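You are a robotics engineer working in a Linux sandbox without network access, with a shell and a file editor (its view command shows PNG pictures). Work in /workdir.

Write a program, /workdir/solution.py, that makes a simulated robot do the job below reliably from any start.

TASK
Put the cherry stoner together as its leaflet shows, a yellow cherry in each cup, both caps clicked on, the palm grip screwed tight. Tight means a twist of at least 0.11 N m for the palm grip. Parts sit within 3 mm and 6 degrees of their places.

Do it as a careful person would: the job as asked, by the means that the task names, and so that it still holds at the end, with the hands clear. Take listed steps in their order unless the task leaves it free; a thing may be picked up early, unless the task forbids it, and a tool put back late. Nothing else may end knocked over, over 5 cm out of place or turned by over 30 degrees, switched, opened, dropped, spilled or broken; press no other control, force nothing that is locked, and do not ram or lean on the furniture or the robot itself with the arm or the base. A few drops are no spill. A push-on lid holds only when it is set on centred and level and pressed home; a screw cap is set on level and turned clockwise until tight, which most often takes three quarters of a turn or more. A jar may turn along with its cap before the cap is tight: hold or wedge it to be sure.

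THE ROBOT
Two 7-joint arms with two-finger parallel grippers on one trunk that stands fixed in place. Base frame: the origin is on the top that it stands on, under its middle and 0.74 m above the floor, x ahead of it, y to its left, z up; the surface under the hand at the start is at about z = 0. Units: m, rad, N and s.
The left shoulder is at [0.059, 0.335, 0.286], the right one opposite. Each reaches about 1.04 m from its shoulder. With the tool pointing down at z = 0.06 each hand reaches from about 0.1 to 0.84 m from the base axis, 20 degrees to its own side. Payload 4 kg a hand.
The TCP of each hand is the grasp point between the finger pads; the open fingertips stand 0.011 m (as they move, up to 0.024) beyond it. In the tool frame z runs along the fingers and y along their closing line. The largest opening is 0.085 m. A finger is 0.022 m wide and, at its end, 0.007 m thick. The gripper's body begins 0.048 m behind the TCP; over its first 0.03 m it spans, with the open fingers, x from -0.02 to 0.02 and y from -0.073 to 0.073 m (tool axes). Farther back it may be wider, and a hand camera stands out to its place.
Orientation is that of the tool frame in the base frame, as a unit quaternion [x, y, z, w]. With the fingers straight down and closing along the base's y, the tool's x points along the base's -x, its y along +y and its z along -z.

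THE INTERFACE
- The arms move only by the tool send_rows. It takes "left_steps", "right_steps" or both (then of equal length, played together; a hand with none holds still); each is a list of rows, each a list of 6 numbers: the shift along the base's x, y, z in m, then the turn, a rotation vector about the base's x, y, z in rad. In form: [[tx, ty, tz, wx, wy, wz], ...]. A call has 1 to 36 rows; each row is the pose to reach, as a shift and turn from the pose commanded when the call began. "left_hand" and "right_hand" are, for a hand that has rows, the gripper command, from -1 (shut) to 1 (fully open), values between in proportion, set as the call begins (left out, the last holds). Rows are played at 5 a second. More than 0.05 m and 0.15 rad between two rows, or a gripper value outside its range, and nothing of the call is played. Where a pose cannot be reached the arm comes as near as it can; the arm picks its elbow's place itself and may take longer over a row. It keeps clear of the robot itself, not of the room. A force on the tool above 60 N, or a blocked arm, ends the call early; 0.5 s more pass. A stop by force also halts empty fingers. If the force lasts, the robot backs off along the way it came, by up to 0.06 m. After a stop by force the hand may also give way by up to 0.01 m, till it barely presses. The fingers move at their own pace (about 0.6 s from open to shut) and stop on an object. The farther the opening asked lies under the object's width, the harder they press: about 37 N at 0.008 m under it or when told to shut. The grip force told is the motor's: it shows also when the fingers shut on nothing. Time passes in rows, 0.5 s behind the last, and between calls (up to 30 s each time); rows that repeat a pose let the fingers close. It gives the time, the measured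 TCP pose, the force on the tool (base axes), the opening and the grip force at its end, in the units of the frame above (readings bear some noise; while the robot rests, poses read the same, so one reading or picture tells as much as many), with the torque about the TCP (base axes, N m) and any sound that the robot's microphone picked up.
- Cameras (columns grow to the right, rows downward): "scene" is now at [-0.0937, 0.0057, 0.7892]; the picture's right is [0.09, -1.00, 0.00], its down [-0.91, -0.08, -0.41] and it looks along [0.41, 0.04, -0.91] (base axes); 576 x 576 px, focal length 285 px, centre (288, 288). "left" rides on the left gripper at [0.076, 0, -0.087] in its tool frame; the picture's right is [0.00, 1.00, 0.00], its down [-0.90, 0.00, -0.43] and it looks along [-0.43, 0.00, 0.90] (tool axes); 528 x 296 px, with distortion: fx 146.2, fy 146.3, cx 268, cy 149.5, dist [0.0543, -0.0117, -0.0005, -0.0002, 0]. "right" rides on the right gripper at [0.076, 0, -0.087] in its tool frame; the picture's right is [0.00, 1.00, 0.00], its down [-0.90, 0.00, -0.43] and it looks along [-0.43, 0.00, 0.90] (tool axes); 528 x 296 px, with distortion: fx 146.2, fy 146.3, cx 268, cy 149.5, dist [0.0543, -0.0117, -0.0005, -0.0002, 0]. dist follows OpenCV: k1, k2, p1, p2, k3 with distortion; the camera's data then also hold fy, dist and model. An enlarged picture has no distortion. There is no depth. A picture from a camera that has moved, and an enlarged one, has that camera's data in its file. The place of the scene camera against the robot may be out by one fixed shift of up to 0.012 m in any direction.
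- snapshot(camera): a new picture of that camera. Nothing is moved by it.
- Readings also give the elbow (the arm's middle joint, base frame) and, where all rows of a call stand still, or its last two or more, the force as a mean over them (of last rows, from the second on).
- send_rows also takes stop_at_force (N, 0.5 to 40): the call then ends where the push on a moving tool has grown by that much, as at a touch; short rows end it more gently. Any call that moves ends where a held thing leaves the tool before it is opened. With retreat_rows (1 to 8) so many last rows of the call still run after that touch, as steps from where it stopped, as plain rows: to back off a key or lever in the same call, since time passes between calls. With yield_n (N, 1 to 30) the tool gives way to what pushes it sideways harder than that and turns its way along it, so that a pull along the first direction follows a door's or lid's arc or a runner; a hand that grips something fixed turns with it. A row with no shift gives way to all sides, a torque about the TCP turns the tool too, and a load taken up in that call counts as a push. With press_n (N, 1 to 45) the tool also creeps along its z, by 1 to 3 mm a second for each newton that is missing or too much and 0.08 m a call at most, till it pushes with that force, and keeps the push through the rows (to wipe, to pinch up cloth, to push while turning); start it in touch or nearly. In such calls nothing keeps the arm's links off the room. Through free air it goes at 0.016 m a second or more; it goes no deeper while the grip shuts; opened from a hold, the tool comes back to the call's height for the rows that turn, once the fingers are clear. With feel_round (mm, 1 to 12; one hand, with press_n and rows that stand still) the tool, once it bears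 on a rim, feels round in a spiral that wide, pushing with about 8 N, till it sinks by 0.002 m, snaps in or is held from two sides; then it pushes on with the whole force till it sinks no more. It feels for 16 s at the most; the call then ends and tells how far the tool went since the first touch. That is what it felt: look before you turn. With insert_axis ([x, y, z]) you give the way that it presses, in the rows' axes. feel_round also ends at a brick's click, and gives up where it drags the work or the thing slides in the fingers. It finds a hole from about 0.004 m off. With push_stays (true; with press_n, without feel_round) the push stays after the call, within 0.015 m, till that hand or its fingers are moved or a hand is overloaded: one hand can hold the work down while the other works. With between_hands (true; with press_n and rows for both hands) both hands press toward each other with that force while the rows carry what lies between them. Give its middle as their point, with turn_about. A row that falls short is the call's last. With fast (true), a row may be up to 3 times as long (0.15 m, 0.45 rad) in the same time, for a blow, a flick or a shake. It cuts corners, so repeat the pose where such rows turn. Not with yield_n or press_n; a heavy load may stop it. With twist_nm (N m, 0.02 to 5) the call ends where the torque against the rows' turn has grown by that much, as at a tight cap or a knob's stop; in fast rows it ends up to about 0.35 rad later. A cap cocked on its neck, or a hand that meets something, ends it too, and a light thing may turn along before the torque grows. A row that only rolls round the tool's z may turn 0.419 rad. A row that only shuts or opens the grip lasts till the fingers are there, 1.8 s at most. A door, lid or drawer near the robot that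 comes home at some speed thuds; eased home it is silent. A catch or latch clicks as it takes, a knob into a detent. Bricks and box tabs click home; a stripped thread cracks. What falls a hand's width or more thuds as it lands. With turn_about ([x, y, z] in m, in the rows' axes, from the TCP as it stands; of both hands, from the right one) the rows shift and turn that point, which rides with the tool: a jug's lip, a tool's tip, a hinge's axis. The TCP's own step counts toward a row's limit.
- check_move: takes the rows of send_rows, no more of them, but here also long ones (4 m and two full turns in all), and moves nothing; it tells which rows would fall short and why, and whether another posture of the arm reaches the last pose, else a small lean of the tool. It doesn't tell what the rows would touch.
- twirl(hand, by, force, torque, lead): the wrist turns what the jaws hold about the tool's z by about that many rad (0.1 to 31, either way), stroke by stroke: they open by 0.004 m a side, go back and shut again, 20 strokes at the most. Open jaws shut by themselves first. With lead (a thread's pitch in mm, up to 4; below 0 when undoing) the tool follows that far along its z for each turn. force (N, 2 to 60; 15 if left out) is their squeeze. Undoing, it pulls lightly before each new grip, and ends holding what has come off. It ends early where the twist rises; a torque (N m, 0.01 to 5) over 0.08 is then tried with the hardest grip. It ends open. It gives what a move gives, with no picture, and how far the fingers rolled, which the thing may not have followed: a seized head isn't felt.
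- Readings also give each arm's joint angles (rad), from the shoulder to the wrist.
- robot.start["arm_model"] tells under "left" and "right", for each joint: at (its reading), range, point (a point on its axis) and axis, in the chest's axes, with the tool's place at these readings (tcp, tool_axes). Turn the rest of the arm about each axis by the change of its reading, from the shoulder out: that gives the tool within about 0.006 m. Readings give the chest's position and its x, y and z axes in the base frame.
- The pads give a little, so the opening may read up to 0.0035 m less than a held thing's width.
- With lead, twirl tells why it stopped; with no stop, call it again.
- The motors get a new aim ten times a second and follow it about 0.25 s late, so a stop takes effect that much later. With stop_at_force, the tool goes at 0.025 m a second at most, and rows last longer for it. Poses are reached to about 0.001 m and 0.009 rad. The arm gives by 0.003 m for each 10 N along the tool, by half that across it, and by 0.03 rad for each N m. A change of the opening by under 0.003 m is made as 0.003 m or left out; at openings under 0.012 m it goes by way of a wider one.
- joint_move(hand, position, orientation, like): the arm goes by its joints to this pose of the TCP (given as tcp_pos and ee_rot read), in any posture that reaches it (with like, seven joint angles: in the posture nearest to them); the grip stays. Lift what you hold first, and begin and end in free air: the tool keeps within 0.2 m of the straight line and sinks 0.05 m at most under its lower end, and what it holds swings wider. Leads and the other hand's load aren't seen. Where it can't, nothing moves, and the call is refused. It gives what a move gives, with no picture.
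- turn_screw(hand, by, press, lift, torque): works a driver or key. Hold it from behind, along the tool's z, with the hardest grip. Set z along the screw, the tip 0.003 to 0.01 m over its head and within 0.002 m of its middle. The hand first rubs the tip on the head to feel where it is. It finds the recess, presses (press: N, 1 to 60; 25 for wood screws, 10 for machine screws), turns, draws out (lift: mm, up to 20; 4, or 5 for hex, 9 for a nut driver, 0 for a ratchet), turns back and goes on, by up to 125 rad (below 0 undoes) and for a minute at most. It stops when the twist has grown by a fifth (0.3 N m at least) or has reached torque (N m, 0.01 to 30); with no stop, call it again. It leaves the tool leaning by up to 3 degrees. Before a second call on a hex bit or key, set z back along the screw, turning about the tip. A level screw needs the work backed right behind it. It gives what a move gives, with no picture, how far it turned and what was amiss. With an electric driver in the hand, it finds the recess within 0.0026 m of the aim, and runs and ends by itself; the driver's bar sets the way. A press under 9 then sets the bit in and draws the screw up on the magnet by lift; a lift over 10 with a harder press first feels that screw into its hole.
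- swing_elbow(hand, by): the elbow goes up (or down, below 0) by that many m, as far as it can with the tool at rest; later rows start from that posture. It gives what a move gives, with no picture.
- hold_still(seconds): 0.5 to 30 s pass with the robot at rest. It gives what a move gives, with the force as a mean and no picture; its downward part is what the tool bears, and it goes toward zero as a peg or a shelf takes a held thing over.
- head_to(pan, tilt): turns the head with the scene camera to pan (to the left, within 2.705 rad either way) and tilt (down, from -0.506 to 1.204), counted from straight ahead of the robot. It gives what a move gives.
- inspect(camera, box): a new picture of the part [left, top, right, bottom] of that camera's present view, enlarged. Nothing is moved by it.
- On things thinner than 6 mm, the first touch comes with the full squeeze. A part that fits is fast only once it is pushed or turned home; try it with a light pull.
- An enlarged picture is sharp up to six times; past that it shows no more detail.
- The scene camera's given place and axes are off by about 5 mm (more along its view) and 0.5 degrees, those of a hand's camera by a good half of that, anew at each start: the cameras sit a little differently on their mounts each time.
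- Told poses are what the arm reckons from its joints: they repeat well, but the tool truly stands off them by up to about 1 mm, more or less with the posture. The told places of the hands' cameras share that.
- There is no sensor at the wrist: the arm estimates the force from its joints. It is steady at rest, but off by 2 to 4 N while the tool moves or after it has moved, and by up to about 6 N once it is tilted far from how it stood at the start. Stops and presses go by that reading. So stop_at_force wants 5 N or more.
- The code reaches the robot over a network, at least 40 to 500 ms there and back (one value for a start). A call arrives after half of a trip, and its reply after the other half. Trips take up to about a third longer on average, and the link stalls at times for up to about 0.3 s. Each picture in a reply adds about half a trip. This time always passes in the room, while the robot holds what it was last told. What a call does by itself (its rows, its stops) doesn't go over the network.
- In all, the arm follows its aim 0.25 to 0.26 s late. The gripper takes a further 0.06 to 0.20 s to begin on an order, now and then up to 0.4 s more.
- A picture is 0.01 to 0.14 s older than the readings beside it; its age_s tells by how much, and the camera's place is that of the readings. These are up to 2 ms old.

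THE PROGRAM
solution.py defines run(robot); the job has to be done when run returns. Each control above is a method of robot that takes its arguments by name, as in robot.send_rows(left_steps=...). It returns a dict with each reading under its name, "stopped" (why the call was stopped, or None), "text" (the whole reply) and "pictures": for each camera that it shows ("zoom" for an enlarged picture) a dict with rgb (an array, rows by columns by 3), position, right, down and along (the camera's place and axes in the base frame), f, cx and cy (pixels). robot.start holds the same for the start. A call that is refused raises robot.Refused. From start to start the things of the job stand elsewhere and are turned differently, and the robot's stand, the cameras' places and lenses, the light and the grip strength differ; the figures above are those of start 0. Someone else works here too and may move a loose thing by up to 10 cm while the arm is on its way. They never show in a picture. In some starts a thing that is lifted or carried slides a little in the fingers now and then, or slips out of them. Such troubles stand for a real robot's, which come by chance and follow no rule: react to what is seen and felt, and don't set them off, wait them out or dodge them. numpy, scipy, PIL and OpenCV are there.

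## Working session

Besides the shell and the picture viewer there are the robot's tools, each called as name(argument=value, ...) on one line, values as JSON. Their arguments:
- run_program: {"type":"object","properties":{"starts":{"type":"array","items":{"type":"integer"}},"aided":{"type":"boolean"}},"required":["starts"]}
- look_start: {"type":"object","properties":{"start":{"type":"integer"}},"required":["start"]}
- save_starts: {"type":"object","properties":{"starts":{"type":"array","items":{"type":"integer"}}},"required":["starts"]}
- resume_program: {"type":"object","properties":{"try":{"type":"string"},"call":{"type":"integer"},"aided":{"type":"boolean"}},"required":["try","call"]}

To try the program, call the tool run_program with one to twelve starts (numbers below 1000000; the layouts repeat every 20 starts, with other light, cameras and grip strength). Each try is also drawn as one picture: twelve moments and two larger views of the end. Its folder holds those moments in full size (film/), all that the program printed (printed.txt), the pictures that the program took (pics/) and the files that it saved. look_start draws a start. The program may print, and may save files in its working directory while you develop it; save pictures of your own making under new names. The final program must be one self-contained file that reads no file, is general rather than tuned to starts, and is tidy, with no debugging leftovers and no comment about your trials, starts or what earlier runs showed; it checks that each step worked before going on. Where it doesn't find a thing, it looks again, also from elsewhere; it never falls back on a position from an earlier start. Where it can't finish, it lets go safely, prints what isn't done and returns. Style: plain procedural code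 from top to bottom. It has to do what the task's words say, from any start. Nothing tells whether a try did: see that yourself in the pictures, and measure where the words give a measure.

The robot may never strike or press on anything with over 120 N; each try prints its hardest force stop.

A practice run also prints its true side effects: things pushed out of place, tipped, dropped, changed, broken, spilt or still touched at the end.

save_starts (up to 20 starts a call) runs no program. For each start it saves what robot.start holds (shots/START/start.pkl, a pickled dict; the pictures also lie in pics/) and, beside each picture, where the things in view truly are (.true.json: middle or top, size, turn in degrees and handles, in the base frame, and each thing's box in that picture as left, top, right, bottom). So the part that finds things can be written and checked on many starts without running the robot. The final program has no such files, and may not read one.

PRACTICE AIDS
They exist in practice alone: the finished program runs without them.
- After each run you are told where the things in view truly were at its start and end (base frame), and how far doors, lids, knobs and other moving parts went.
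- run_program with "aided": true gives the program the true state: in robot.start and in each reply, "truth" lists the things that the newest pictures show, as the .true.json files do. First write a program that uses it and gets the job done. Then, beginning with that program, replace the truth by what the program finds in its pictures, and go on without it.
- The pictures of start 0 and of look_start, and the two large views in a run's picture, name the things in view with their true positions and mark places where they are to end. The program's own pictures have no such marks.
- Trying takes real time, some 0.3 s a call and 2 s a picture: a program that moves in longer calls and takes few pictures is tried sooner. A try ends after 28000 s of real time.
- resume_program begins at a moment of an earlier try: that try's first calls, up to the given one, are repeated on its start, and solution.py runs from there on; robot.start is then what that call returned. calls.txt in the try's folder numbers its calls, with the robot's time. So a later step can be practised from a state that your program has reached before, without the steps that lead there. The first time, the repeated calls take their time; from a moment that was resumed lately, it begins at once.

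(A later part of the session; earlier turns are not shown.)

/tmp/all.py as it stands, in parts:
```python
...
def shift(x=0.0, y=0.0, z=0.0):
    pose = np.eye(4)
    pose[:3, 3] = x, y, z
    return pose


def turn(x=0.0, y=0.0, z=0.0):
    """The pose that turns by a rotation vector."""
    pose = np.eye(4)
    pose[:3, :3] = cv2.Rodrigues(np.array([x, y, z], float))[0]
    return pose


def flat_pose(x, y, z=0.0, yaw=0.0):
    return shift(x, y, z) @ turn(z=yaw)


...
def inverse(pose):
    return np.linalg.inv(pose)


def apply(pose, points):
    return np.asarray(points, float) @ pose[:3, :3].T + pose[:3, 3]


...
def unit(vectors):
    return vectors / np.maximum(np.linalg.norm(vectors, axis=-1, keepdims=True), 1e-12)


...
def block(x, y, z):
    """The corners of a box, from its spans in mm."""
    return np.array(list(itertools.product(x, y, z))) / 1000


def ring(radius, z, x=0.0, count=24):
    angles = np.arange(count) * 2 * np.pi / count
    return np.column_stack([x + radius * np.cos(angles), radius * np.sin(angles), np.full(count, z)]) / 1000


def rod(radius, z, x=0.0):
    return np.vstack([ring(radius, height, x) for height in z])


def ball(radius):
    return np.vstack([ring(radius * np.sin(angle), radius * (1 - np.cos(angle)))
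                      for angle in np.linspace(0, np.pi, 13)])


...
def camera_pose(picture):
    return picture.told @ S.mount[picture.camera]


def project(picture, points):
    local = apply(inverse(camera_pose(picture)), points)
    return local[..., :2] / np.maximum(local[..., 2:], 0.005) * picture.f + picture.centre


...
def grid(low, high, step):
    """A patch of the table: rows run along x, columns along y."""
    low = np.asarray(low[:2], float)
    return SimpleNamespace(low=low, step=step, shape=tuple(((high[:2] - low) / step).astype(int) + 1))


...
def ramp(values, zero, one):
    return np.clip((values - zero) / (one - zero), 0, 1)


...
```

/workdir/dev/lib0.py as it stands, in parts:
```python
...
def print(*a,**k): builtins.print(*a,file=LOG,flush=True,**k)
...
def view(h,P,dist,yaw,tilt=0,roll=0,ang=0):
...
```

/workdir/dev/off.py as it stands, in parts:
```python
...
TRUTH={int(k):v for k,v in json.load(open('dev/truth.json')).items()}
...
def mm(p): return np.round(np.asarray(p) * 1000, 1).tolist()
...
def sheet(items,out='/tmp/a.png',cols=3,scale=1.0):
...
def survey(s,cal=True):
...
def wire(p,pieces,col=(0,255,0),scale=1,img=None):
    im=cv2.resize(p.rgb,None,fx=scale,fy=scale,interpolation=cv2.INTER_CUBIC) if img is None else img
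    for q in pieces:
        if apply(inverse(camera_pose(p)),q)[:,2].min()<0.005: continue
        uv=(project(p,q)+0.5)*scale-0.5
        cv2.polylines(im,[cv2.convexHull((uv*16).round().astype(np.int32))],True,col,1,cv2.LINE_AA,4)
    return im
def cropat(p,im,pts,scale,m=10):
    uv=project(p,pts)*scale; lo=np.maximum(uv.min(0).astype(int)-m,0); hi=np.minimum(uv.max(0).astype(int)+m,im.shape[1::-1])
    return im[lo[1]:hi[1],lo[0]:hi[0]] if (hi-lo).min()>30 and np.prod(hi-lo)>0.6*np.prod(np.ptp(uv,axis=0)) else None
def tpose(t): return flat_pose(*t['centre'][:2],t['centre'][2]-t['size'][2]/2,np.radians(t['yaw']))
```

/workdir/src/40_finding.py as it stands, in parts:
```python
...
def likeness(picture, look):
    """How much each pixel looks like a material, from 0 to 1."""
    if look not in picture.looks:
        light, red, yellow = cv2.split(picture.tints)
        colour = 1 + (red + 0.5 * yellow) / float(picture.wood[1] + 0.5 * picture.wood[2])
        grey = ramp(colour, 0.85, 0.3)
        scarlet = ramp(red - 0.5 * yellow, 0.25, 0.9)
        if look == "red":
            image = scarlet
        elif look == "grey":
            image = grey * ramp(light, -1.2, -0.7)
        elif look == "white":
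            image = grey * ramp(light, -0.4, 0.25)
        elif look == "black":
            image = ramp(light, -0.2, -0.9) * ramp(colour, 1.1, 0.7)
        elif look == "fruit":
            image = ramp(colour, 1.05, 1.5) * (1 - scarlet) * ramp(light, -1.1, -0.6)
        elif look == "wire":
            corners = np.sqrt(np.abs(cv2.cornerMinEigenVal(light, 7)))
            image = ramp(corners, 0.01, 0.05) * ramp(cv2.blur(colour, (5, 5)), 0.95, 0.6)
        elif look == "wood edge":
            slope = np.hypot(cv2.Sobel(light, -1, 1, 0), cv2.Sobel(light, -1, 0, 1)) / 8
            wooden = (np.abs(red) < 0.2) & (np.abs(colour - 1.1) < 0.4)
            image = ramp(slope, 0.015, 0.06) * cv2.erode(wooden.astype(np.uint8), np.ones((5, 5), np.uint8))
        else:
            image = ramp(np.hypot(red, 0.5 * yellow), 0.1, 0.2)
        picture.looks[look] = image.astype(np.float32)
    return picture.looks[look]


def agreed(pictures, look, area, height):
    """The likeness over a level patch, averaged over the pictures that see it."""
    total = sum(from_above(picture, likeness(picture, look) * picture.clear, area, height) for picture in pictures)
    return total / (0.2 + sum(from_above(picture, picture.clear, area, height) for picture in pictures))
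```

View /tmp/a.png

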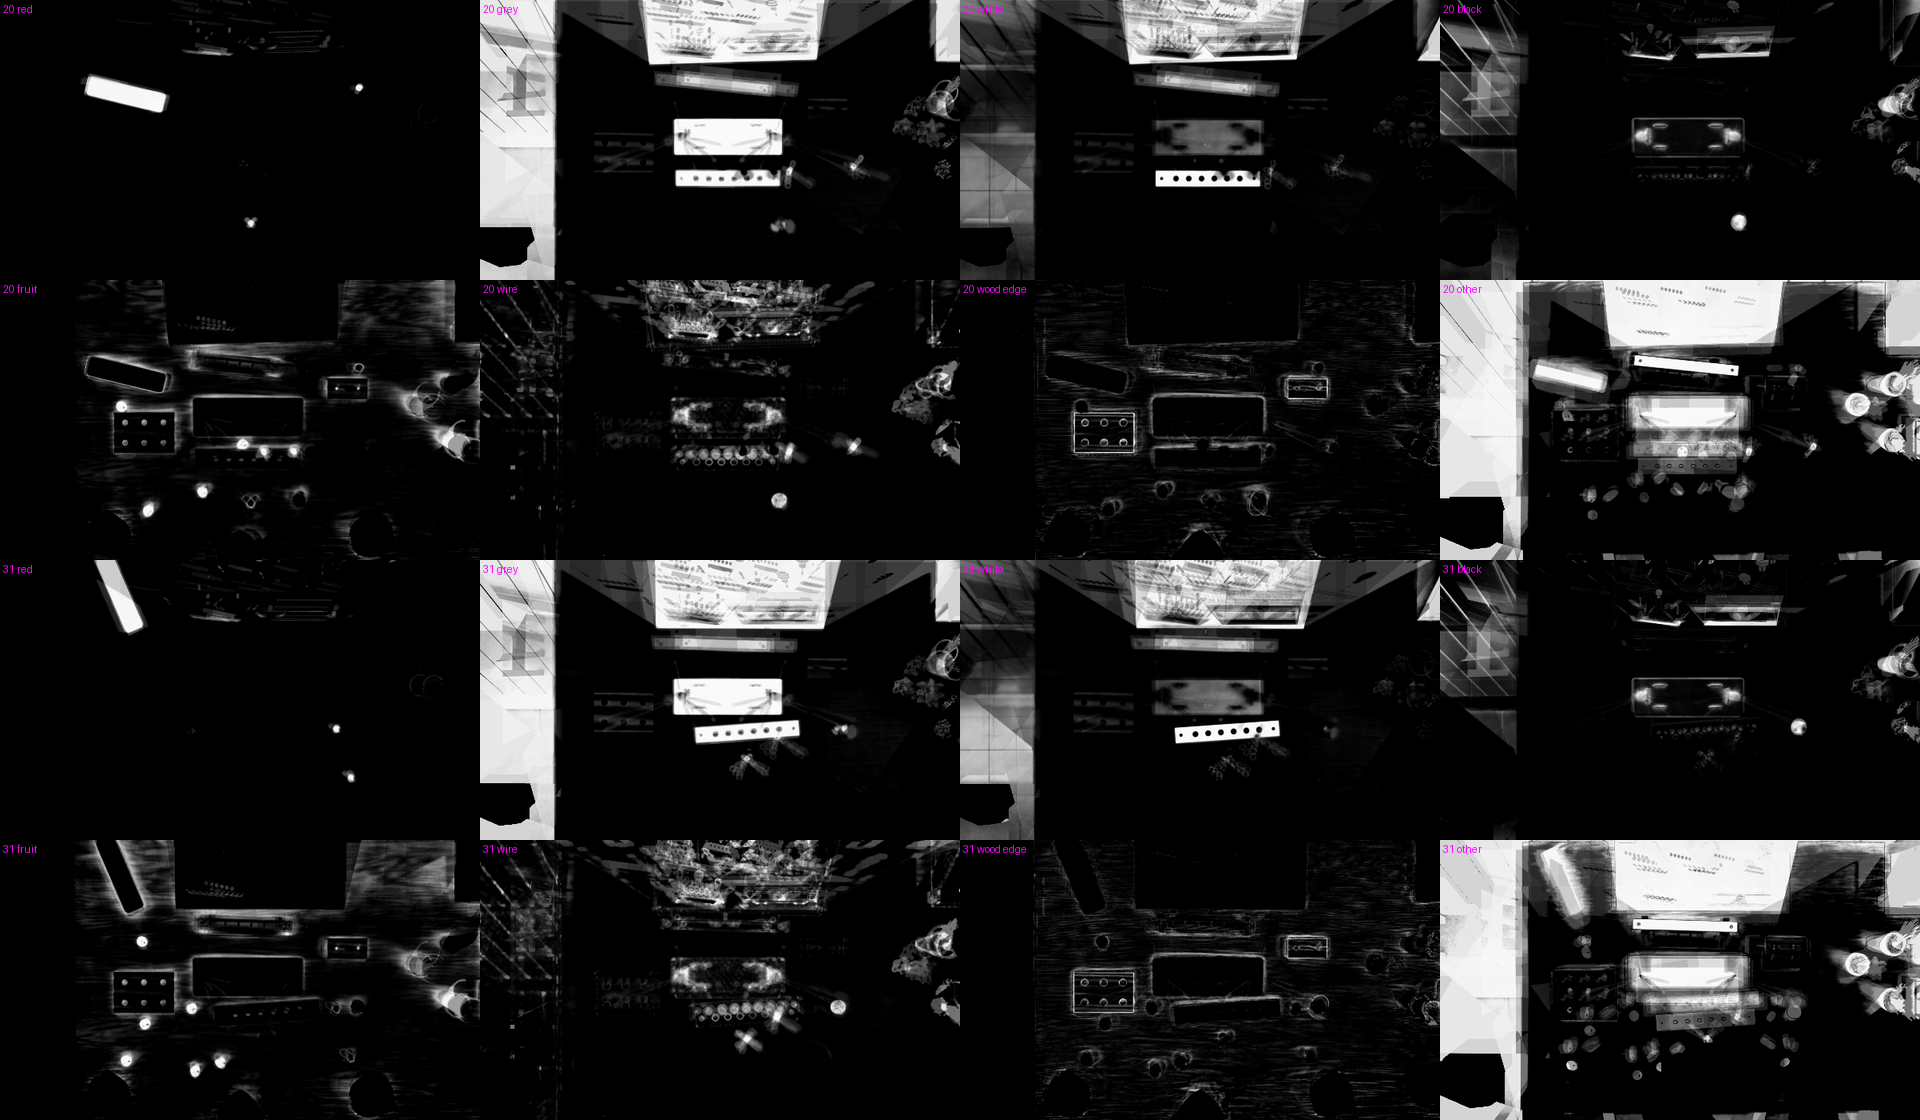

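```bash
cd /workdir; cat > /tmp/t.py <<'E'
exec(open('/workdir/dev/off.py').read())
items=[]
for s,k in ((24,'bar holder'),(20,'bar holder'),(36,'bar'),(39,'bar')):
    V=survey(s); t=[t for t in TRUTH[s%20] if t['kind']==k]; print(t)
    pts=apply(flat_pose(*t[0]['centre'][:2],0,np.radians(t[0]['yaw'])),block((-135,135),(-30,30),(0,50)))
    n=0
    for v in V:
        for p in v:
            c=cropat(p,p.rgb,pts,1)
            if c is not None and n<4: items.append((s,c[:200] if c.shape[0]<c.shape[1] else np.rot90(c)[:200])); n+=1; break
sheet(items,cols=4,scale=1)
E
OMP_NUM_THREADS=1 python3 /tmp/t.py
```

```text
[{'name': 'punch bar holder', 'centre': [0.473, -0.02, 0.023], 'size': [0.22, 0.044, 0.046], 'yaw': -90.0, 'tilt': 0, 'foot_top_z': [0.0, 0.046], 'box': [284, 218, 337, 238], 'kind': 'bar holder'}]
[{'name': 'punch bar holder', 'centre': [0.49, 0.015, 0.023], 'size': [0.22, 0.044, 0.046], 'yaw': -96.0, 'tilt': 0, 'foot_top_z': [0.0, 0.046], 'box': [265, 209, 333, 238], 'kind': 'bar holder'}]
[{'name': 'punch bar', 'centre': [0.165, -0.047, 0.017], 'size': [0.26, 0.024, 0.054], 'yaw': 90.0, 'tilt': 85, 'foot_top_z': [-0.003, 0.037], 'box': [261, 326, 354, 345], 'kind': 'bar'}]
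[{'name': 'punch bar', 'centre': [0.246, 0.04, 0.022], 'size': [0.26, 0.024, 0.054], 'yaw': -72.0, 'tilt': 90, 'foot_top_z': [0.01, 0.034], 'box': [261, 274, 346, 293], 'kind': 'bar'}]
```

View /tmp/a.png

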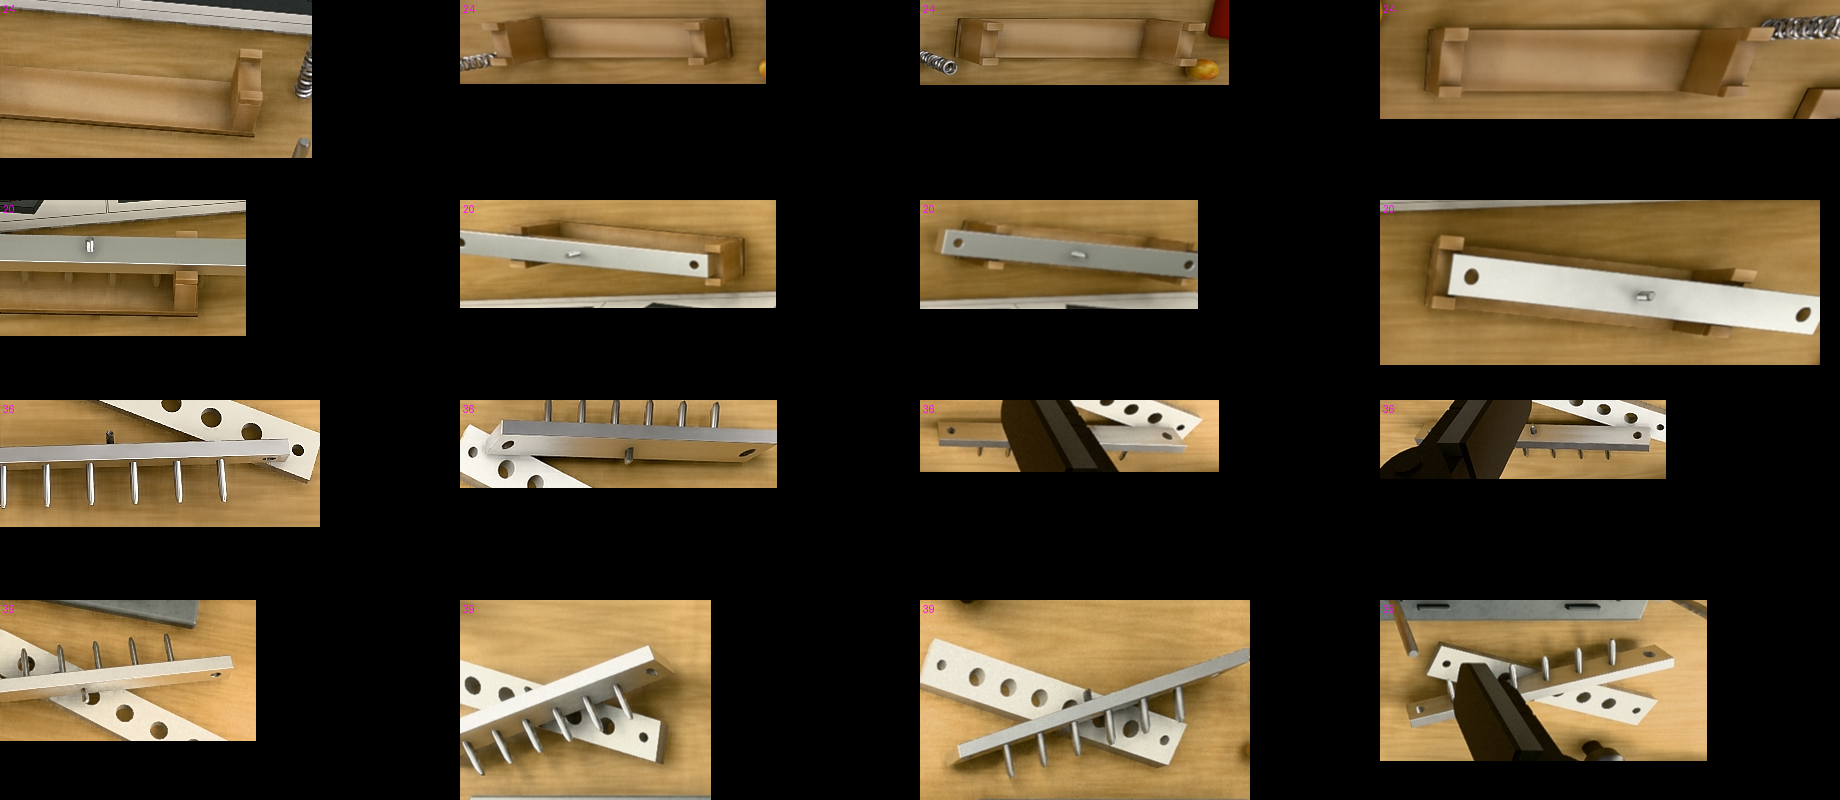

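```bash
cd /workdir; cat > src/27_parts.py <<'E'
# ---------------------------------------------------------------- the things on the table

POSTS = (-115, 115)
CUPS = (-80, -48, -16, 16, 48, 80)
PUNCHES = [rod(2.5, (0, 30), x) for x in CUPS]
GRIP_HEAD = np.vstack([rod(20, (16, 27)), ring(17, 14), ring(16, 31), ring(8, 34)])
LEAFLET_PAGE = np.vstack([block((-210, 210), (-96,), (0,)), block((-210, 210), (0,), (265,))])

# Each kind of thing as convex pieces.
SOLIDS = {
    "base": [block((-135, 135), (-45, 45), (0, 12))]
    + [rod(radius, span, x) for x in POSTS for radius, span in ((9.5, (12, 44)), (4, (44, 136)))]
    + [block((-101, 101), (-28, 28), (12, 21))],
    "tray": [block((-97, 97), (-24, 24), (0, 24))],
    "plate": [block((-130, 130), (-19, 19), (0, 10))],
    "cherry": [ball(12)],
    "spring": [rod(7, (0, 56))],
    "bar": [block((-130, 130), (-12, 12), (30, 42)), rod(3, (42, 54))] + PUNCHES,
    "cap": [rod(9, (0, 20))],
    "palm grip": [GRIP_HEAD, rod(11, (0, 14))],
    "cherry holder": [block((-75, 75), (-50, 50), (0, 13))],
    "spring holder": [block((-50, 50), (-25, 25), (0, 12))] + [rod(4, (12, 32), x) for x in (-20, 20)],
    "bar holder": [block((-110, 110), (-22, 22), (0, 4))]
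    + [block((end * 94, end * 108), (-22, 22), (4, 46)) for end in (-1, 1)],
    "leaflet": [np.vstack([LEAFLET_PAGE, block((-210, 210), (96,), (0,))])],
    "pot": [rod(30, (0, 70)), rod(42, (70, 125))],
}


def sight(kind, look, faces, holes=(), rest=np.eye(4), turns=0.0, floors=(0.0,)):
    """How a kind of thing shows in one of its resting poses.

    The outlines of its faces are matched against the look of its material. It is sought through
    so many half turns, and standing at the given heights.
    """
    return SimpleNamespace(kind=kind, look=look, faces=faces, holes=list(holes), rest=rest, turns=turns,
                           floors=floors)


def on_side(radius, middle):
    return shift(y=middle / 1000, z=radius / 1000) @ turn(x=np.pi / 2)


RAISED = (0.0, 0.011)
SIGHTS = [
    sight("leaflet", "grey", [block((-210, 210), (-96, -88), (0,))], turns=2),
    sight("base", "grey", [block((-135, 135), (-45, 45), (12,))], turns=1),
    sight("tray", "red", SOLIDS["tray"], turns=1),
    sight("plate", "white", [block((-130, 130), (-19, 19), (10,))], turns=1,
          holes=[ring(7.7, 10, x) for x in CUPS] + [ring(4.5, 10, x) for x in POSTS]),
    sight("bar", "grey", [block((-130, 130), (-12, 12), (42,))], [ring(4.7, 42, x) for x in POSTS],
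          turns=1, floors=(0.01,)),
    sight("bar", "grey", [block((-130, 130), (12,), (30, 42))] + PUNCHES, rest=on_side(12, 36), turns=2,
          floors=(0.0, 0.01)),
    sight("cherry holder", "wood edge", [block((-75, 75), (-50, 50), (13,))], turns=1),
    sight("spring holder", "wood edge", [block((-50, 50), (-25, 25), (12,))], turns=1),
    sight("bar holder", "wood edge", [block((-110, 110), (-22, 22), (3,))]
          + [block((end * 94, end * 108), (-22, 22), (44,)) for end in (-1, 1)], turns=1),
    sight("pot", "other", [rod(26, (20, 70))]),
    sight("palm grip", "black", [GRIP_HEAD], floors=RAISED),
    sight("cap", "red", SOLIDS["cap"], floors=RAISED),
    sight("cap", "red", SOLIDS["cap"], rest=on_side(9, 10), turns=1, floors=RAISED),
    sight("cherry", "fruit", SOLIDS["cherry"], floors=RAISED),
    sight("spring", "wire", SOLIDS["spring"], floors=RAISED),
    sight("spring", "wire", SOLIDS["spring"], rest=on_side(7, 28), turns=1, floors=RAISED),
]


E
cat >> src/40_finding.py <<'E'
def template(faces, look, step):
    """A filter that answers to these faces, seen from above, standing out from their surroundings."""
    half = int(np.linalg.norm(np.vstack(faces)[:, :2], axis=1).max() / step) + 6
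    mask = np.zeros((2 * half + 1, 2 * half + 1), np.uint8)
    for face in faces:
        corners = cv2.convexHull((16 * (face[:, 1::-1] / step + half)).round().astype(np.int32))
        if look == "wood edge":
            cv2.polylines(mask, [corners], True, 1, 1, shift=4)
        else:
            cv2.fillConvexPoly(mask, corners, 1, shift=4)
    gaps = cv2.distanceTransform(1 - mask, cv2.DIST_L2, 3)
    margin = (gaps > 1.5) & (gaps < 4.5)
    return (mask / mask.sum() - margin / margin.sum()).astype(np.float32)


def propose(seen, pictures, area, count):
    """The likeliest poses of a thing within a patch of the table, each with its score."""
    faces = [apply(seen.rest, face) for face in seen.faces]
    heights = np.round([face[:, 2].mean() for face in faces], 3)
    reach = np.linalg.norm(np.vstack(faces)[:, :2], axis=1).max()
    yaws = np.linspace(0, seen.turns * np.pi, int(seen.turns * max(8, reach / 0.0025)) or 1, endpoint=False)
    best, choice = np.full(area.shape, -1.0, np.float32), np.zeros(area.shape + (2,))
    for floor in seen.floors:
        maps = {height: agreed(pictures, seen.look, area, floor + height) for height in set(heights)}
        for yaw in yaws:
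            score = sum(cv2.filter2D(image, -1, template(
                [apply(turn(z=yaw), face) for face, level in zip(faces, heights) if level == height],
                seen.look, area.step), borderType=cv2.BORDER_CONSTANT) for height, image in maps.items()) / len(maps)
            choice[score > best] = floor, yaw
            best = np.maximum(best, score)
    peaks = np.argwhere(best == ndimage.maximum_filter(best, 9))
    peaks = peaks[np.argsort(-best[tuple(peaks.T)])[:count]]
    return [(best[i, j], flat_pose(*area.low + area.step * np.array([i, j]), *choice[i, j]) @ seen.rest)
            for i, j in peaks]


def rim(picture, piece, spacing):
    """Points along the outline that a convex piece shows in a picture, and the way outward at each."""
    eye = camera_pose(picture)
    order = cv2.convexHull(project(picture, piece).astype(np.float32), returnPoints=False)[:, 0]
    corners = piece[np.r_[order, order[0]]]
    sides = np.diff(corners, axis=0)
    lengths = np.linalg.norm(np.cross(sides, unit(corners[1:] - eye[:3, 3])), axis=1) + 1e-9
    ends = np.cumsum(lengths)
    steps = np.arange(spacing / 2, ends[-1], spacing)
    side = np.searchsorted(ends, steps)
    points = corners[side + 1] - sides[side] * ((ends[side] - steps) / lengths[side])[:, None]
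    normals = unit(np.cross(sides[side], points - eye[:3, 3]))
    return points, normals * np.sign((normals * (points - piece.mean(0))).sum(1, keepdims=True))


def sample(picture, image, points):
    pixels = np.clip(project(picture, points), -1e4, 1e4).astype(np.float32)
    return cv2.remap(image, pixels, None, cv2.INTER_LINEAR)


def edges(picture, seen, pose, reach):
    """Looks across a thing's expected outline for the true one.

    Gives the outline's points, their outward normals, how far out the edge lies, and its strength.
    """
    eye = camera_pose(picture)
    rims = []
    for index, piece in enumerate(seen.faces + seen.holes):
        piece = apply(pose, piece)
        if apply(inverse(eye), piece)[:, 2].min() > 0.005:
            points, normals = rim(picture, piece, 0.002)
            rims.append(np.hstack([points, normals if index < len(seen.faces) else -normals]))
    rims = np.vstack(rims + [np.zeros((1, 6))])
    rims = rims[sample(picture, picture.clear.view(np.uint8), rims[None, :, :3])[0] > 0]
    if len(rims) < 4:
        return np.zeros((0, 8))
    points, normals = rims[:, None, :3], rims[:, None, 3:]
    pixel = np.linalg.norm(points - eye[:3, 3], axis=2, keepdims=True) / picture.f
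    offsets = np.linspace(-reach, reach, 25)
    inner, outer = (points + normals * (offsets[:, None] + way * np.maximum(1.2 * pixel, reach / 12))
                    for way in (-1, 1))
    strength = np.linalg.norm(sample(picture, picture.tints, inner) - sample(picture, picture.tints, outer), axis=2)
    strength = 0.3 * np.tanh(strength / 0.3)
    if seen.look != "wood edge":
        image = likeness(picture, seen.look)
        strength += np.maximum(sample(picture, image, inner) - sample(picture, image, outer), -0.1)
    strength *= np.exp(-0.5 * (offsets / reach)**2) * (sample(picture, picture.clear.view(np.uint8), outer) > 0)
    top = strength.max(1, keepdims=True)
    peak = offsets[strength.argmax(1)][:, None]
    weights = np.maximum(strength - 0.6 * top, 1e-9) * (np.abs(offsets - peak) < reach / 3)
    return np.column_stack([rims, weights @ offsets / weights.sum(1), np.maximum(top[:, 0], 0)])


def fit(seen, pose, pictures, frame, spread, reaches=(0.006, 0.004, 0.003, 0.002, 0.002)):
    """Shifts and turns a pose about a frame until the thing's outline lies on the edges in the pictures.

    The spread tells how far it may be off along and about each axis of the frame. Also tells how
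    much of the outline was found from each place of view, best first.
    """
    spread = np.r_[np.maximum(spread, 1e-6), 0.0005]
    values = np.zeros(7)
    start = inverse(frame) @ pose
    for reach in reaches:
        found = [edges(picture, seen, pose, reach) for picture in pictures]
        eyes = np.vstack([np.tile(picture.told[:3, 3], (len(part), 1)) for picture, part in zip(pictures, found)])
        points, normals, offsets, strengths = np.split(np.vstack(found), [3, 6, 7], axis=1)
        slopes = np.hstack([normals @ frame[:3, :3], np.cross(points - frame[:3, 3], normals) @ frame[:3, :3],
                            np.ones_like(offsets)])
        wanted = offsets[:, 0] + slopes[:, :6] @ values[:6]
        trust = ramp(strengths[:, 0], 0.05, 0.4) / (5 * (0.0003 + 0.0007 * np.linalg.norm(points - eyes, axis=1))**2)
        for _ in range(4):
            weights = trust / (1 + ((wanted - slopes @ values) / (reach / 4))**2)
            values = np.linalg.solve(slopes.T * weights @ slopes + np.diag(spread**-2), slopes.T * weights @ wanted)
        pose = frame @ shift(*values[:3]) @ turn(*values[3:6]) @ start
    hits = (np.abs(wanted - slopes @ values) < 0.001) * ramp(strengths[:, 0], 0.05, 0.25)
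    views = np.unique(eyes.round(2), axis=0, return_inverse=True)[1].ravel()
    shares = np.bincount(views, hits, 2) / (np.bincount(views, minlength=2) + 8)
    return pose, np.sort(shares)[::-1]


E
cat > /tmp/t.py <<'E'
exec(open('/workdir/dev/off.py').read())
A=grid(np.array([0.0,-0.6]),np.array([0.75,0.65]),0.002)
def centre(kind,pose):
    p=np.vstack(SOLIDS[kind]); return apply(pose,(p.min(0)+p.max(0))/2)
kinds=sys.argv[1].split(',')
for s in map(int,sys.argv[2:]):
    P=sum(survey(s),[])
    for seen in SIGHTS:
        k=seen.kind
        if k not in kinds and kinds!=['all']: continue
        T=[t for t in TRUTH[s%20] if t['kind']=={'palm grip':'grip'}.get(k,k) or k=='pot' and 'pot' in t['kind']]
        t0=time.time(); C=propose(seen,P,A,len(T)+2); t1=time.time(); out=[]
        for sc,pose in C:
            c=centre(k,pose)
            p2,sh=fit(seen,pose,P,shift(*c),[.005,.005,.005,.0,.0,.1*(seen.turns>0)])
            c=centre(k,p2); e=min([(c-t['centre']) for t in T]+[np.ones(3)],key=np.linalg.norm)
            out.append('%.2f/%.2f,%.2f %s'%(sc,sh[:2].mean(),sh[:4].mean(),('(%.1f %.1f %.1f)'%tuple(e*1000) if np.linalg.norm(e[:2])<.015 else 'X%d,%d'%tuple(c[:2]*1000))))
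        print(s,k,'%.1f+%.1fs'%(t1-t0,time.time()-t1),' | '.join(out),flush=True)
E
OMP_NUM_THREADS=1 python3 /tmp/t.py all 20 39
```

```text
20 leaflet 1.8+0.2s 0.50/0.80,0.78 X459,-35 | 0.50/0.80,0.78 X643,-30
20 base 0.5+0.2s 0.89/0.93,0.93 X357,-20 | 0.50/0.13,0.09 X702,516
20 tray 0.5+0.3s 0.83/0.96,0.96 (-0.2 0.6 1.6) | 0.15/0.24,0.22 X392,259 | 0.14/0.30,0.23 X388,242
20 plate 0.5+1.0s 0.76/0.97,0.96 (-0.5 0.2 0.0) | 0.51/0.75,0.68 X252,75 | 0.45/0.56,0.52 X252,-108
20 bar 0.5+0.3s 0.86/0.97,0.97 (-0.9 -0.1 -1.0) | 0.52/0.24,0.17 X12,521 | 0.52/0.23,0.17 X12,521
20 bar 3.3+0.6s 0.25/0.25,0.17 X733,-243 | 0.25/0.22,0.17 X733,-211 | 0.25/0.22,0.17 X731,-464
20 cherry holder 0.4+0.3s 0.47/0.93,0.90 (-0.4 -0.1 -1.0) | 0.29/0.45,0.37 X343,263 | 0.27/0.50,0.47 X343,215
20 spring holder 0.3+0.2s 0.52/0.86,0.82 (-0.4 0.4 -0.9) | 0.33/0.65,0.60 X317,189 | 0.30/0.69,0.59 X427,-254
20 bar holder 1.0+0.5s 0.12/0.26,0.23 X433,-210 | 0.11/0.32,0.30 X286,207 | 0.11/0.34,0.30 X425,-208
20 pot 0.2+0.2s 0.47/0.43,0.36 X444,211 | 0.45/0.63,0.50 (0.4 3.0 23.5) | 0.41/0.19,0.17 X477,-116 | 0.41/0.15,0.15 X724,632 | 0.39/0.03,0.03 X169,627
20 palm grip 0.2+0.1s 0.69/0.83,0.78 (-1.6 -0.3 6.3) | 0.45/0.64,0.56 X437,-533 | 0.43/0.51,0.37 X438,-514
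20 cap 0.2+0.2s 0.73/0.89,0.85 (-0.5 1.0 -0.9) | 0.59/0.83,0.77 (-0.6 -0.2 -1.2) | 0.46/0.57,0.53 X497,365 | 0.45/0.61,0.56 X428,203
20 cap 0.3+0.2s 0.59/0.76,0.70 (-0.8 1.3 -0.9) | 0.55/0.54,0.50 (-6.1 0.4 -1.9) | 0.49/0.49,0.46 X495,366 | 0.47/0.53,0.48 X468,371
20 cherry 0.2+0.4s 0.71/0.78,0.77 (0.5 0.1 0.2) | 0.69/0.85,0.81 (-0.7 -0.2 -1.9) | 0.69/0.81,0.80 (0.6 0.9 -0.0) | 0.67/0.86,0.83 (-0.0 -0.1 0.6) | 0.64/0.85,0.76 (-0.7 -0.2 -0.9) | 0.56/0.73,0.70 (-0.0 0.4 1.0) | 0.31/0.47,0.40 X299,-509 | 0.31/0.53,0.46 X462,-510
20 spring 0.2+0.2s 0.54/0.85,0.83 (-1.0 0.1 1.3) | 0.52/0.84,0.82 (-0.6 -0.0 0.7) | 0.52/0.32,0.28 X714,-14 | 0.50/0.29,0.29 X706,-554
20 spring 0.3+0.2s 0.47/0.65,0.46 X653,-59 | 0.44/0.47,0.43 X251,39 | 0.42/0.50,0.36 (-5.5 0.5 -10.7) | 0.41/0.54,0.49 X251,7
39 leaflet 1.7+0.3s 0.54/0.80,0.78 (0.9 -0.1 3.9) | 0.54/0.80,0.78 X464,59 | 0.43/0.36,0.19 X342,556
39 base 0.5+0.2s 0.88/0.93,0.92 X357,77 | 0.49/0.48,0.43 X371,-556
39 tray 0.5+0.3s 0.81/0.94,0.93 (-0.3 -0.8 0.2) | 0.15/0.20,0.18 X404,414 | 0.15/0.21,0.19 X386,414
39 plate 0.5+0.9s 0.61/0.90,0.88 (0.2 -1.0 0.1) | 0.45/0.60,0.60 X208,-49 | 0.45/0.21,0.16 X725,177
39 bar 0.4+0.3s 0.45/0.08,0.06 X297,638 | 0.45/0.49,0.36 X738,164 | 0.45/0.13,0.11 X737,521
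39 bar 3.4+0.9s 0.49/0.85,0.83 (0.3 -0.7 0.4) | 0.39/0.74,0.69 X256,8 | 0.39/0.72,0.70 X236,69
39 cherry holder 0.5+0.3s 0.47/0.91,0.87 (-0.4 -1.4 -1.2) | 0.29/0.40,0.37 X342,313 | 0.25/0.42,0.37 X342,363
39 spring holder 0.3+0.2s 0.36/0.59,0.55 X317,288 | 0.35/0.86,0.85 (-0.0 -0.1 -1.0) | 0.30/0.44,0.42 X292,313
39 bar holder 1.0+0.3s 0.22/0.64,0.62 X472,80 | 0.14/0.58,0.50 X429,55
39 pot 0.1+0.2s 0.55/0.24,0.24 X80,306 | 0.46/0.29,0.29 X274,-576 | 0.44/0.04,0.04 X27,626 | 0.40/0.40,0.38 X452,401
39 palm grip 0.2+0.1s 0.55/0.73,0.62 (-1.4 -0.9 8.4) | 0.53/0.76,0.70 (6.1 -0.7 5.6) | 0.49/0.32,0.32 X586,-532
39 cap 0.1+0.2s 0.73/0.90,0.86 (-0.3 0.8 -0.9) | 0.70/0.84,0.83 (-0.3 0.7 -0.6) | 0.47/0.57,0.53 X438,427 | 0.47/0.51,0.46 X467,428
39 cap 0.2+0.2s 0.64/0.79,0.75 (-0.9 1.8 0.5) | 0.56/0.79,0.74 (-0.7 1.2 0.3) | 0.50/0.54,0.46 X467,426 | 0.49/0.57,0.51 X439,427
39 cherry 0.2+0.4s 0.71/0.88,0.85 (-0.0 -2.0 -1.4) | 0.66/0.88,0.85 (-0.4 -1.3 -0.8) | 0.61/0.85,0.82 (-0.4 -1.3 -0.4) | 0.55/0.87,0.83 (-0.6 -1.2 -1.1) | 0.55/0.88,0.80 (-0.2 -1.4 -0.7) | 0.48/0.84,0.69 (-1.1 -0.8 -0.7) | 0.33/0.57,0.51 X300,-554 | 0.32/0.47,0.44 X461,-23
39 spring 0.2+0.2s 0.61/0.74,0.72 (-0.8 -0.3 2.6) | 0.58/0.85,0.81 (-0.6 -0.4 -0.5) | 0.51/0.39,0.39 X638,-589 | 0.50/0.29,0.29 X259,-547
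39 spring 0.3+0.2s 0.48/0.49,0.44 X206,-52 | 0.46/0.54,0.54 X743,-477 | 0.42/0.44,0.38 X197,-81 | 0.40/0.40,0.33 X739,-102
```

```bash
cd /workdir; cat > /tmp/t.py <<'E'
exec(open('/workdir/dev/off.py').read())
items=[]
for s in (20,39,22,25):
    V=survey(s); t=[t for t in TRUTH[s%20] if t['kind']=='grip'][0]; print(t['centre'],t['tilt'])
    pcs=[apply(tpose(t),q) for q in SOLIDS['palm grip']]
    for v in V:
        for p in v:
            c=cropat(p,wire(p,pcs,scale=3),np.vstack(pcs),3,20)
            if c is not None and p.clear[tuple(np.clip(project(p,t['centre'])[::-1].astype(int),0,np.array(p.clear.shape)-1))]:
                c2=cropat(p,cv2.resize(likeness(p,'black'),None,fx=3,fy=3),np.vstack(pcs),3,20)
                k=220/max(c.shape); items.append((s,cv2.resize(c,None,fx=k,fy=k))); items.append((s,cv2.resize(c2,None,fx=k,fy=k))); break
sheet(items,cols=8,scale=1)
E
OMP_NUM_THREADS=1 python3 /tmp/t.py
```

```text
[0.149, -0.148, 0.017] 0
[0.127, -0.075, 0.017] 0
[0.322, -0.207, 0.017] 0
[0.313, -0.254, 0.017] 0
```

View /tmp/a.png

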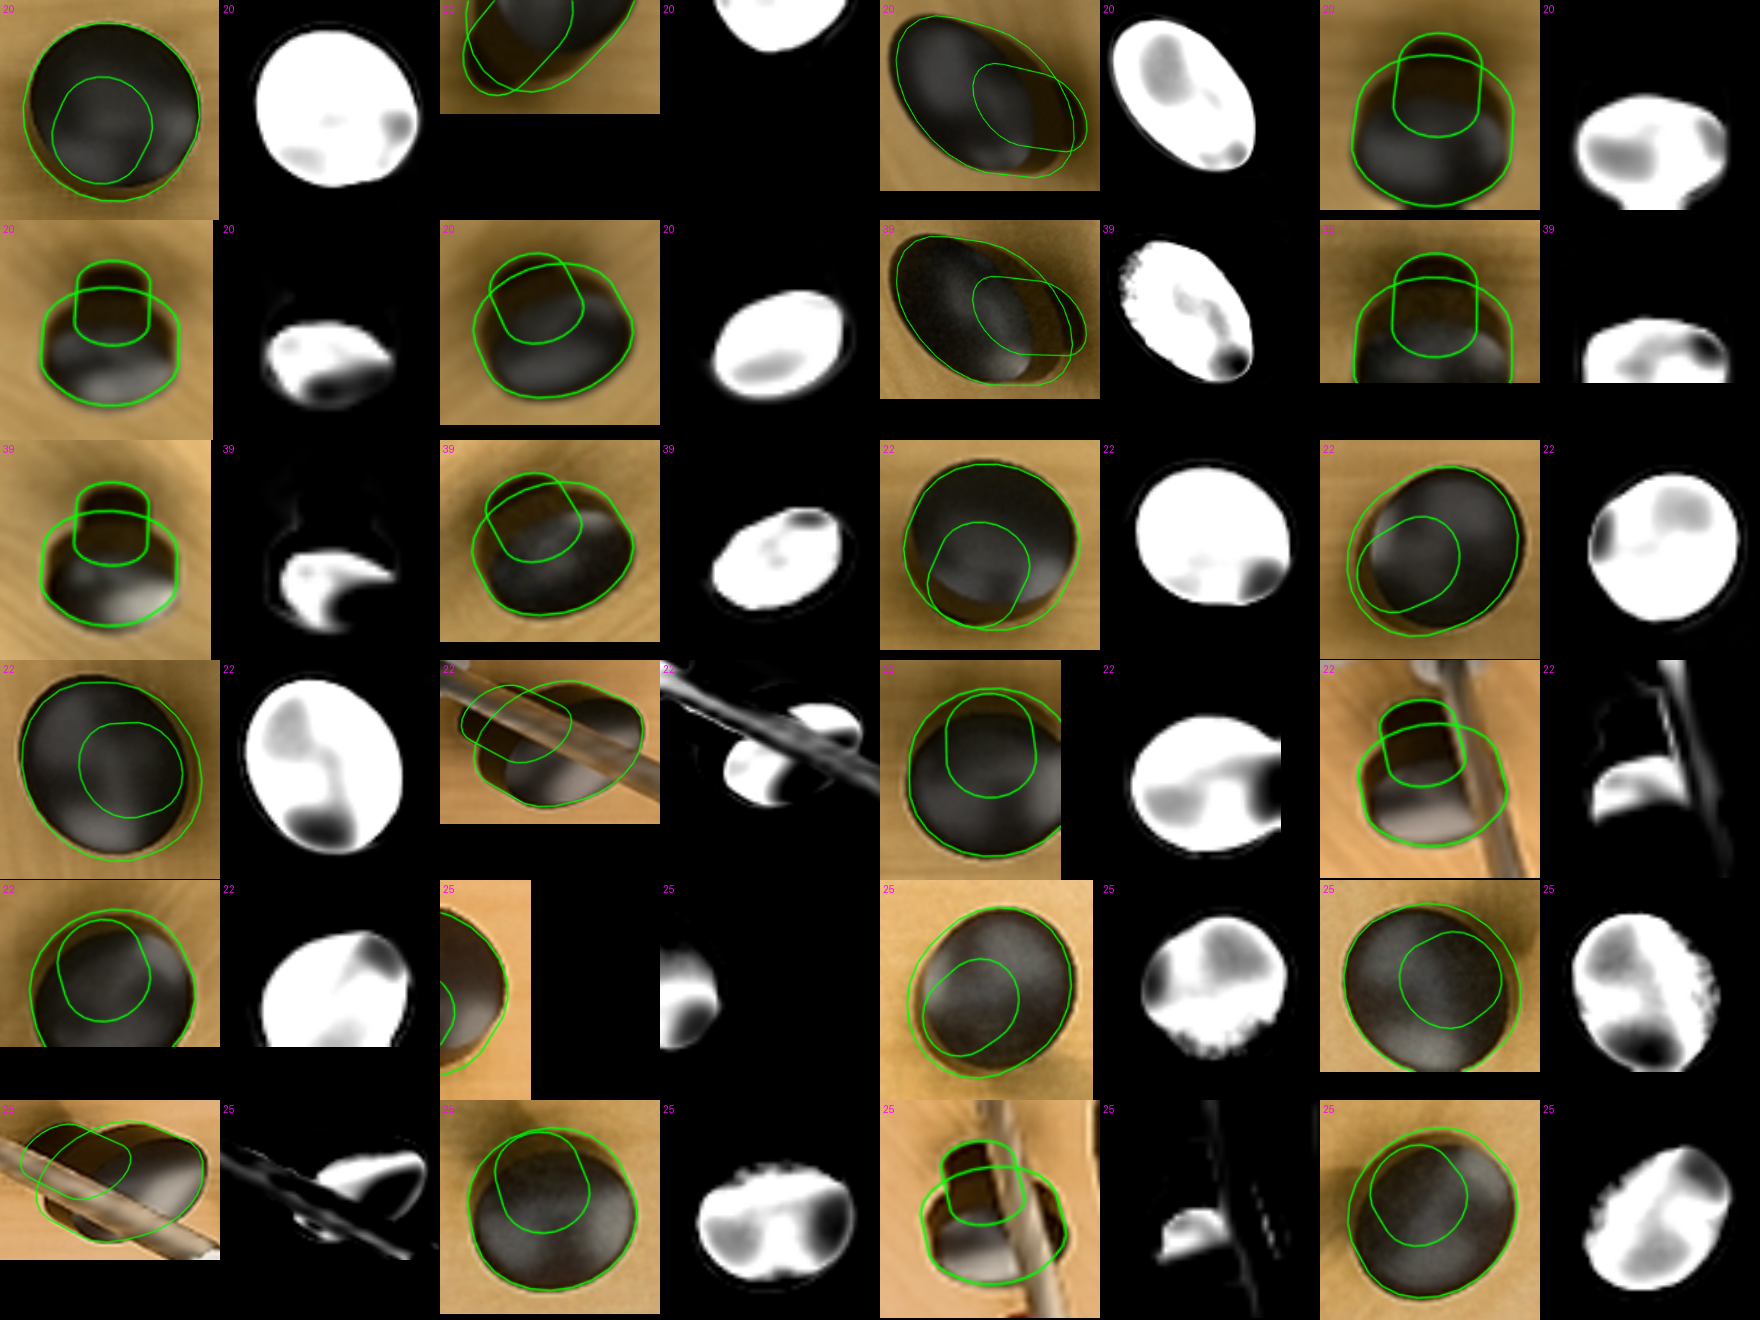

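```bash
cd /workdir; python3 - <<'E'
import re
s=open('src/40_finding.py').read()
s=s.replace("image = ramp(light, -0.2, -0.9) * ramp(colour, 1.1, 0.7)","image = np.maximum(ramp(light, -0.45, -1.2) * (1 - scarlet), grey * ramp(light, 0.2, -0.6))")
open('src/40_finding.py','w').write(s)
E
cat > /tmp/t.py <<'E'
exec(open('/workdir/dev/off.py').read())
seen=[q for q in SIGHTS if q.kind=='palm grip'][0]
R=[];items=[]
for s in (20,21,22,23,24,25,27,28,30,31,39):
    P=sum(survey(s),[]); t=[t for t in TRUTH[s%20] if t['kind']=='grip'][0]
    pose=tpose(t); pose,sh=fit(seen,pose,P,pose,[.002,.002,0,0,0,0]); print(s,mm(pose[:3,3]-tpose(t)[:3,3]),sh[:4])
    for p in P:
        e=edges(p,seen,pose,0.003)
        if len(e)>30:
            R.append(np.column_stack([apply(inverse(pose),e[:,:3])[:,2],e[:,5],e[:,6],e[:,7]]))
            d=unit(camera_pose(p)[:3,3]-pose[:3,3])
            if d[2]<0.62 and len(items)<12:
                c=cropat(p,cv2.resize(p.rgb,None,fx=4,fy=4,interpolation=cv2.INTER_CUBIC),apply(pose,np.vstack(SOLIDS['palm grip'])),4,20)
                if c is not None: items.append((s,(np.sqrt(cv2.resize(c,None,fx=250/max(c.shape),fy=250/max(c.shape))/255))))
R=np.vstack(R); R=R[R[:,3]>0.25]
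for nz in np.arange(-1,1,0.2):
    m=(R[:,1]>=nz)&(R[:,1]<nz+.2)
    if m.any(): print('%.1f'%nz,m.sum(),'z %.1f'%(R[m,0].mean()*1000),np.percentile(R[m,2],[25,50,75])*1000)
sheet(items,cols=6)
E
OMP_NUM_THREADS=1 python3 /tmp/t.py
```

```text
20 [-1.4, 0.4, 0.0] [0.8028 0.7995 0.7555 0.6929]
21 [-1.3, -1.2, 0.0] [0.8169 0.7887 0.7857 0.7746]
22 [-0.5, 1.1, 0.0] [0.9145 0.912  0.8472 0.8472]
23 [-0.2, 1.0, 0.0] [0.8279 0.8096 0.7309 0.6899]
24 [1.0, -0.9, 0.0] [0.8504 0.8392 0.7826 0.779 ]
25 [-0.1, 0.8, 0.0] [0.8879 0.8424 0.8194 0.7778]
27 [-2.0, 0.9, 0.0] [0.8194 0.8182 0.7778 0.7746]
28 [0.3, -0.8, 0.0] [0.8167 0.7639 0.7385 0.704 ]
30 [-1.3, -0.5, 0.0] [0.9118 0.7917 0.7778 0.623 ]
31 [-0.5, 0.7, 0.0] [0.8913 0.8472 0.8472 0.7727]
39 [-2.0, 0.6, 0.0] [0.8571 0.8355 0.8116 0.4984]
-1.0 58 z 15.3 [-0.7376  0.1513  2.3762]
-0.8 356 z 16.0 [-1.5013 -0.4935  2.3   ]
-0.6 606 z 16.0 [-1.1527 -0.6011 -0.0156]
-0.4 677 z 16.0 [-1.5173 -0.9624 -0.5112]
-0.2 743 z 18.4 [-1.476  -0.9695 -0.5055]
-0.0 641 z 25.0 [-1.0079 -0.5873 -0.1804]
0.2 579 z 27.0 [-0.4861 -0.1112  0.3632]
0.4 739 z 27.0 [-0.3564 -0.023   0.6408]
0.6 461 z 28.7 [-0.4948 -0.0495  0.3037]
0.8 167 z 31.0 [-0.391   0.2453  1.0024]
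```

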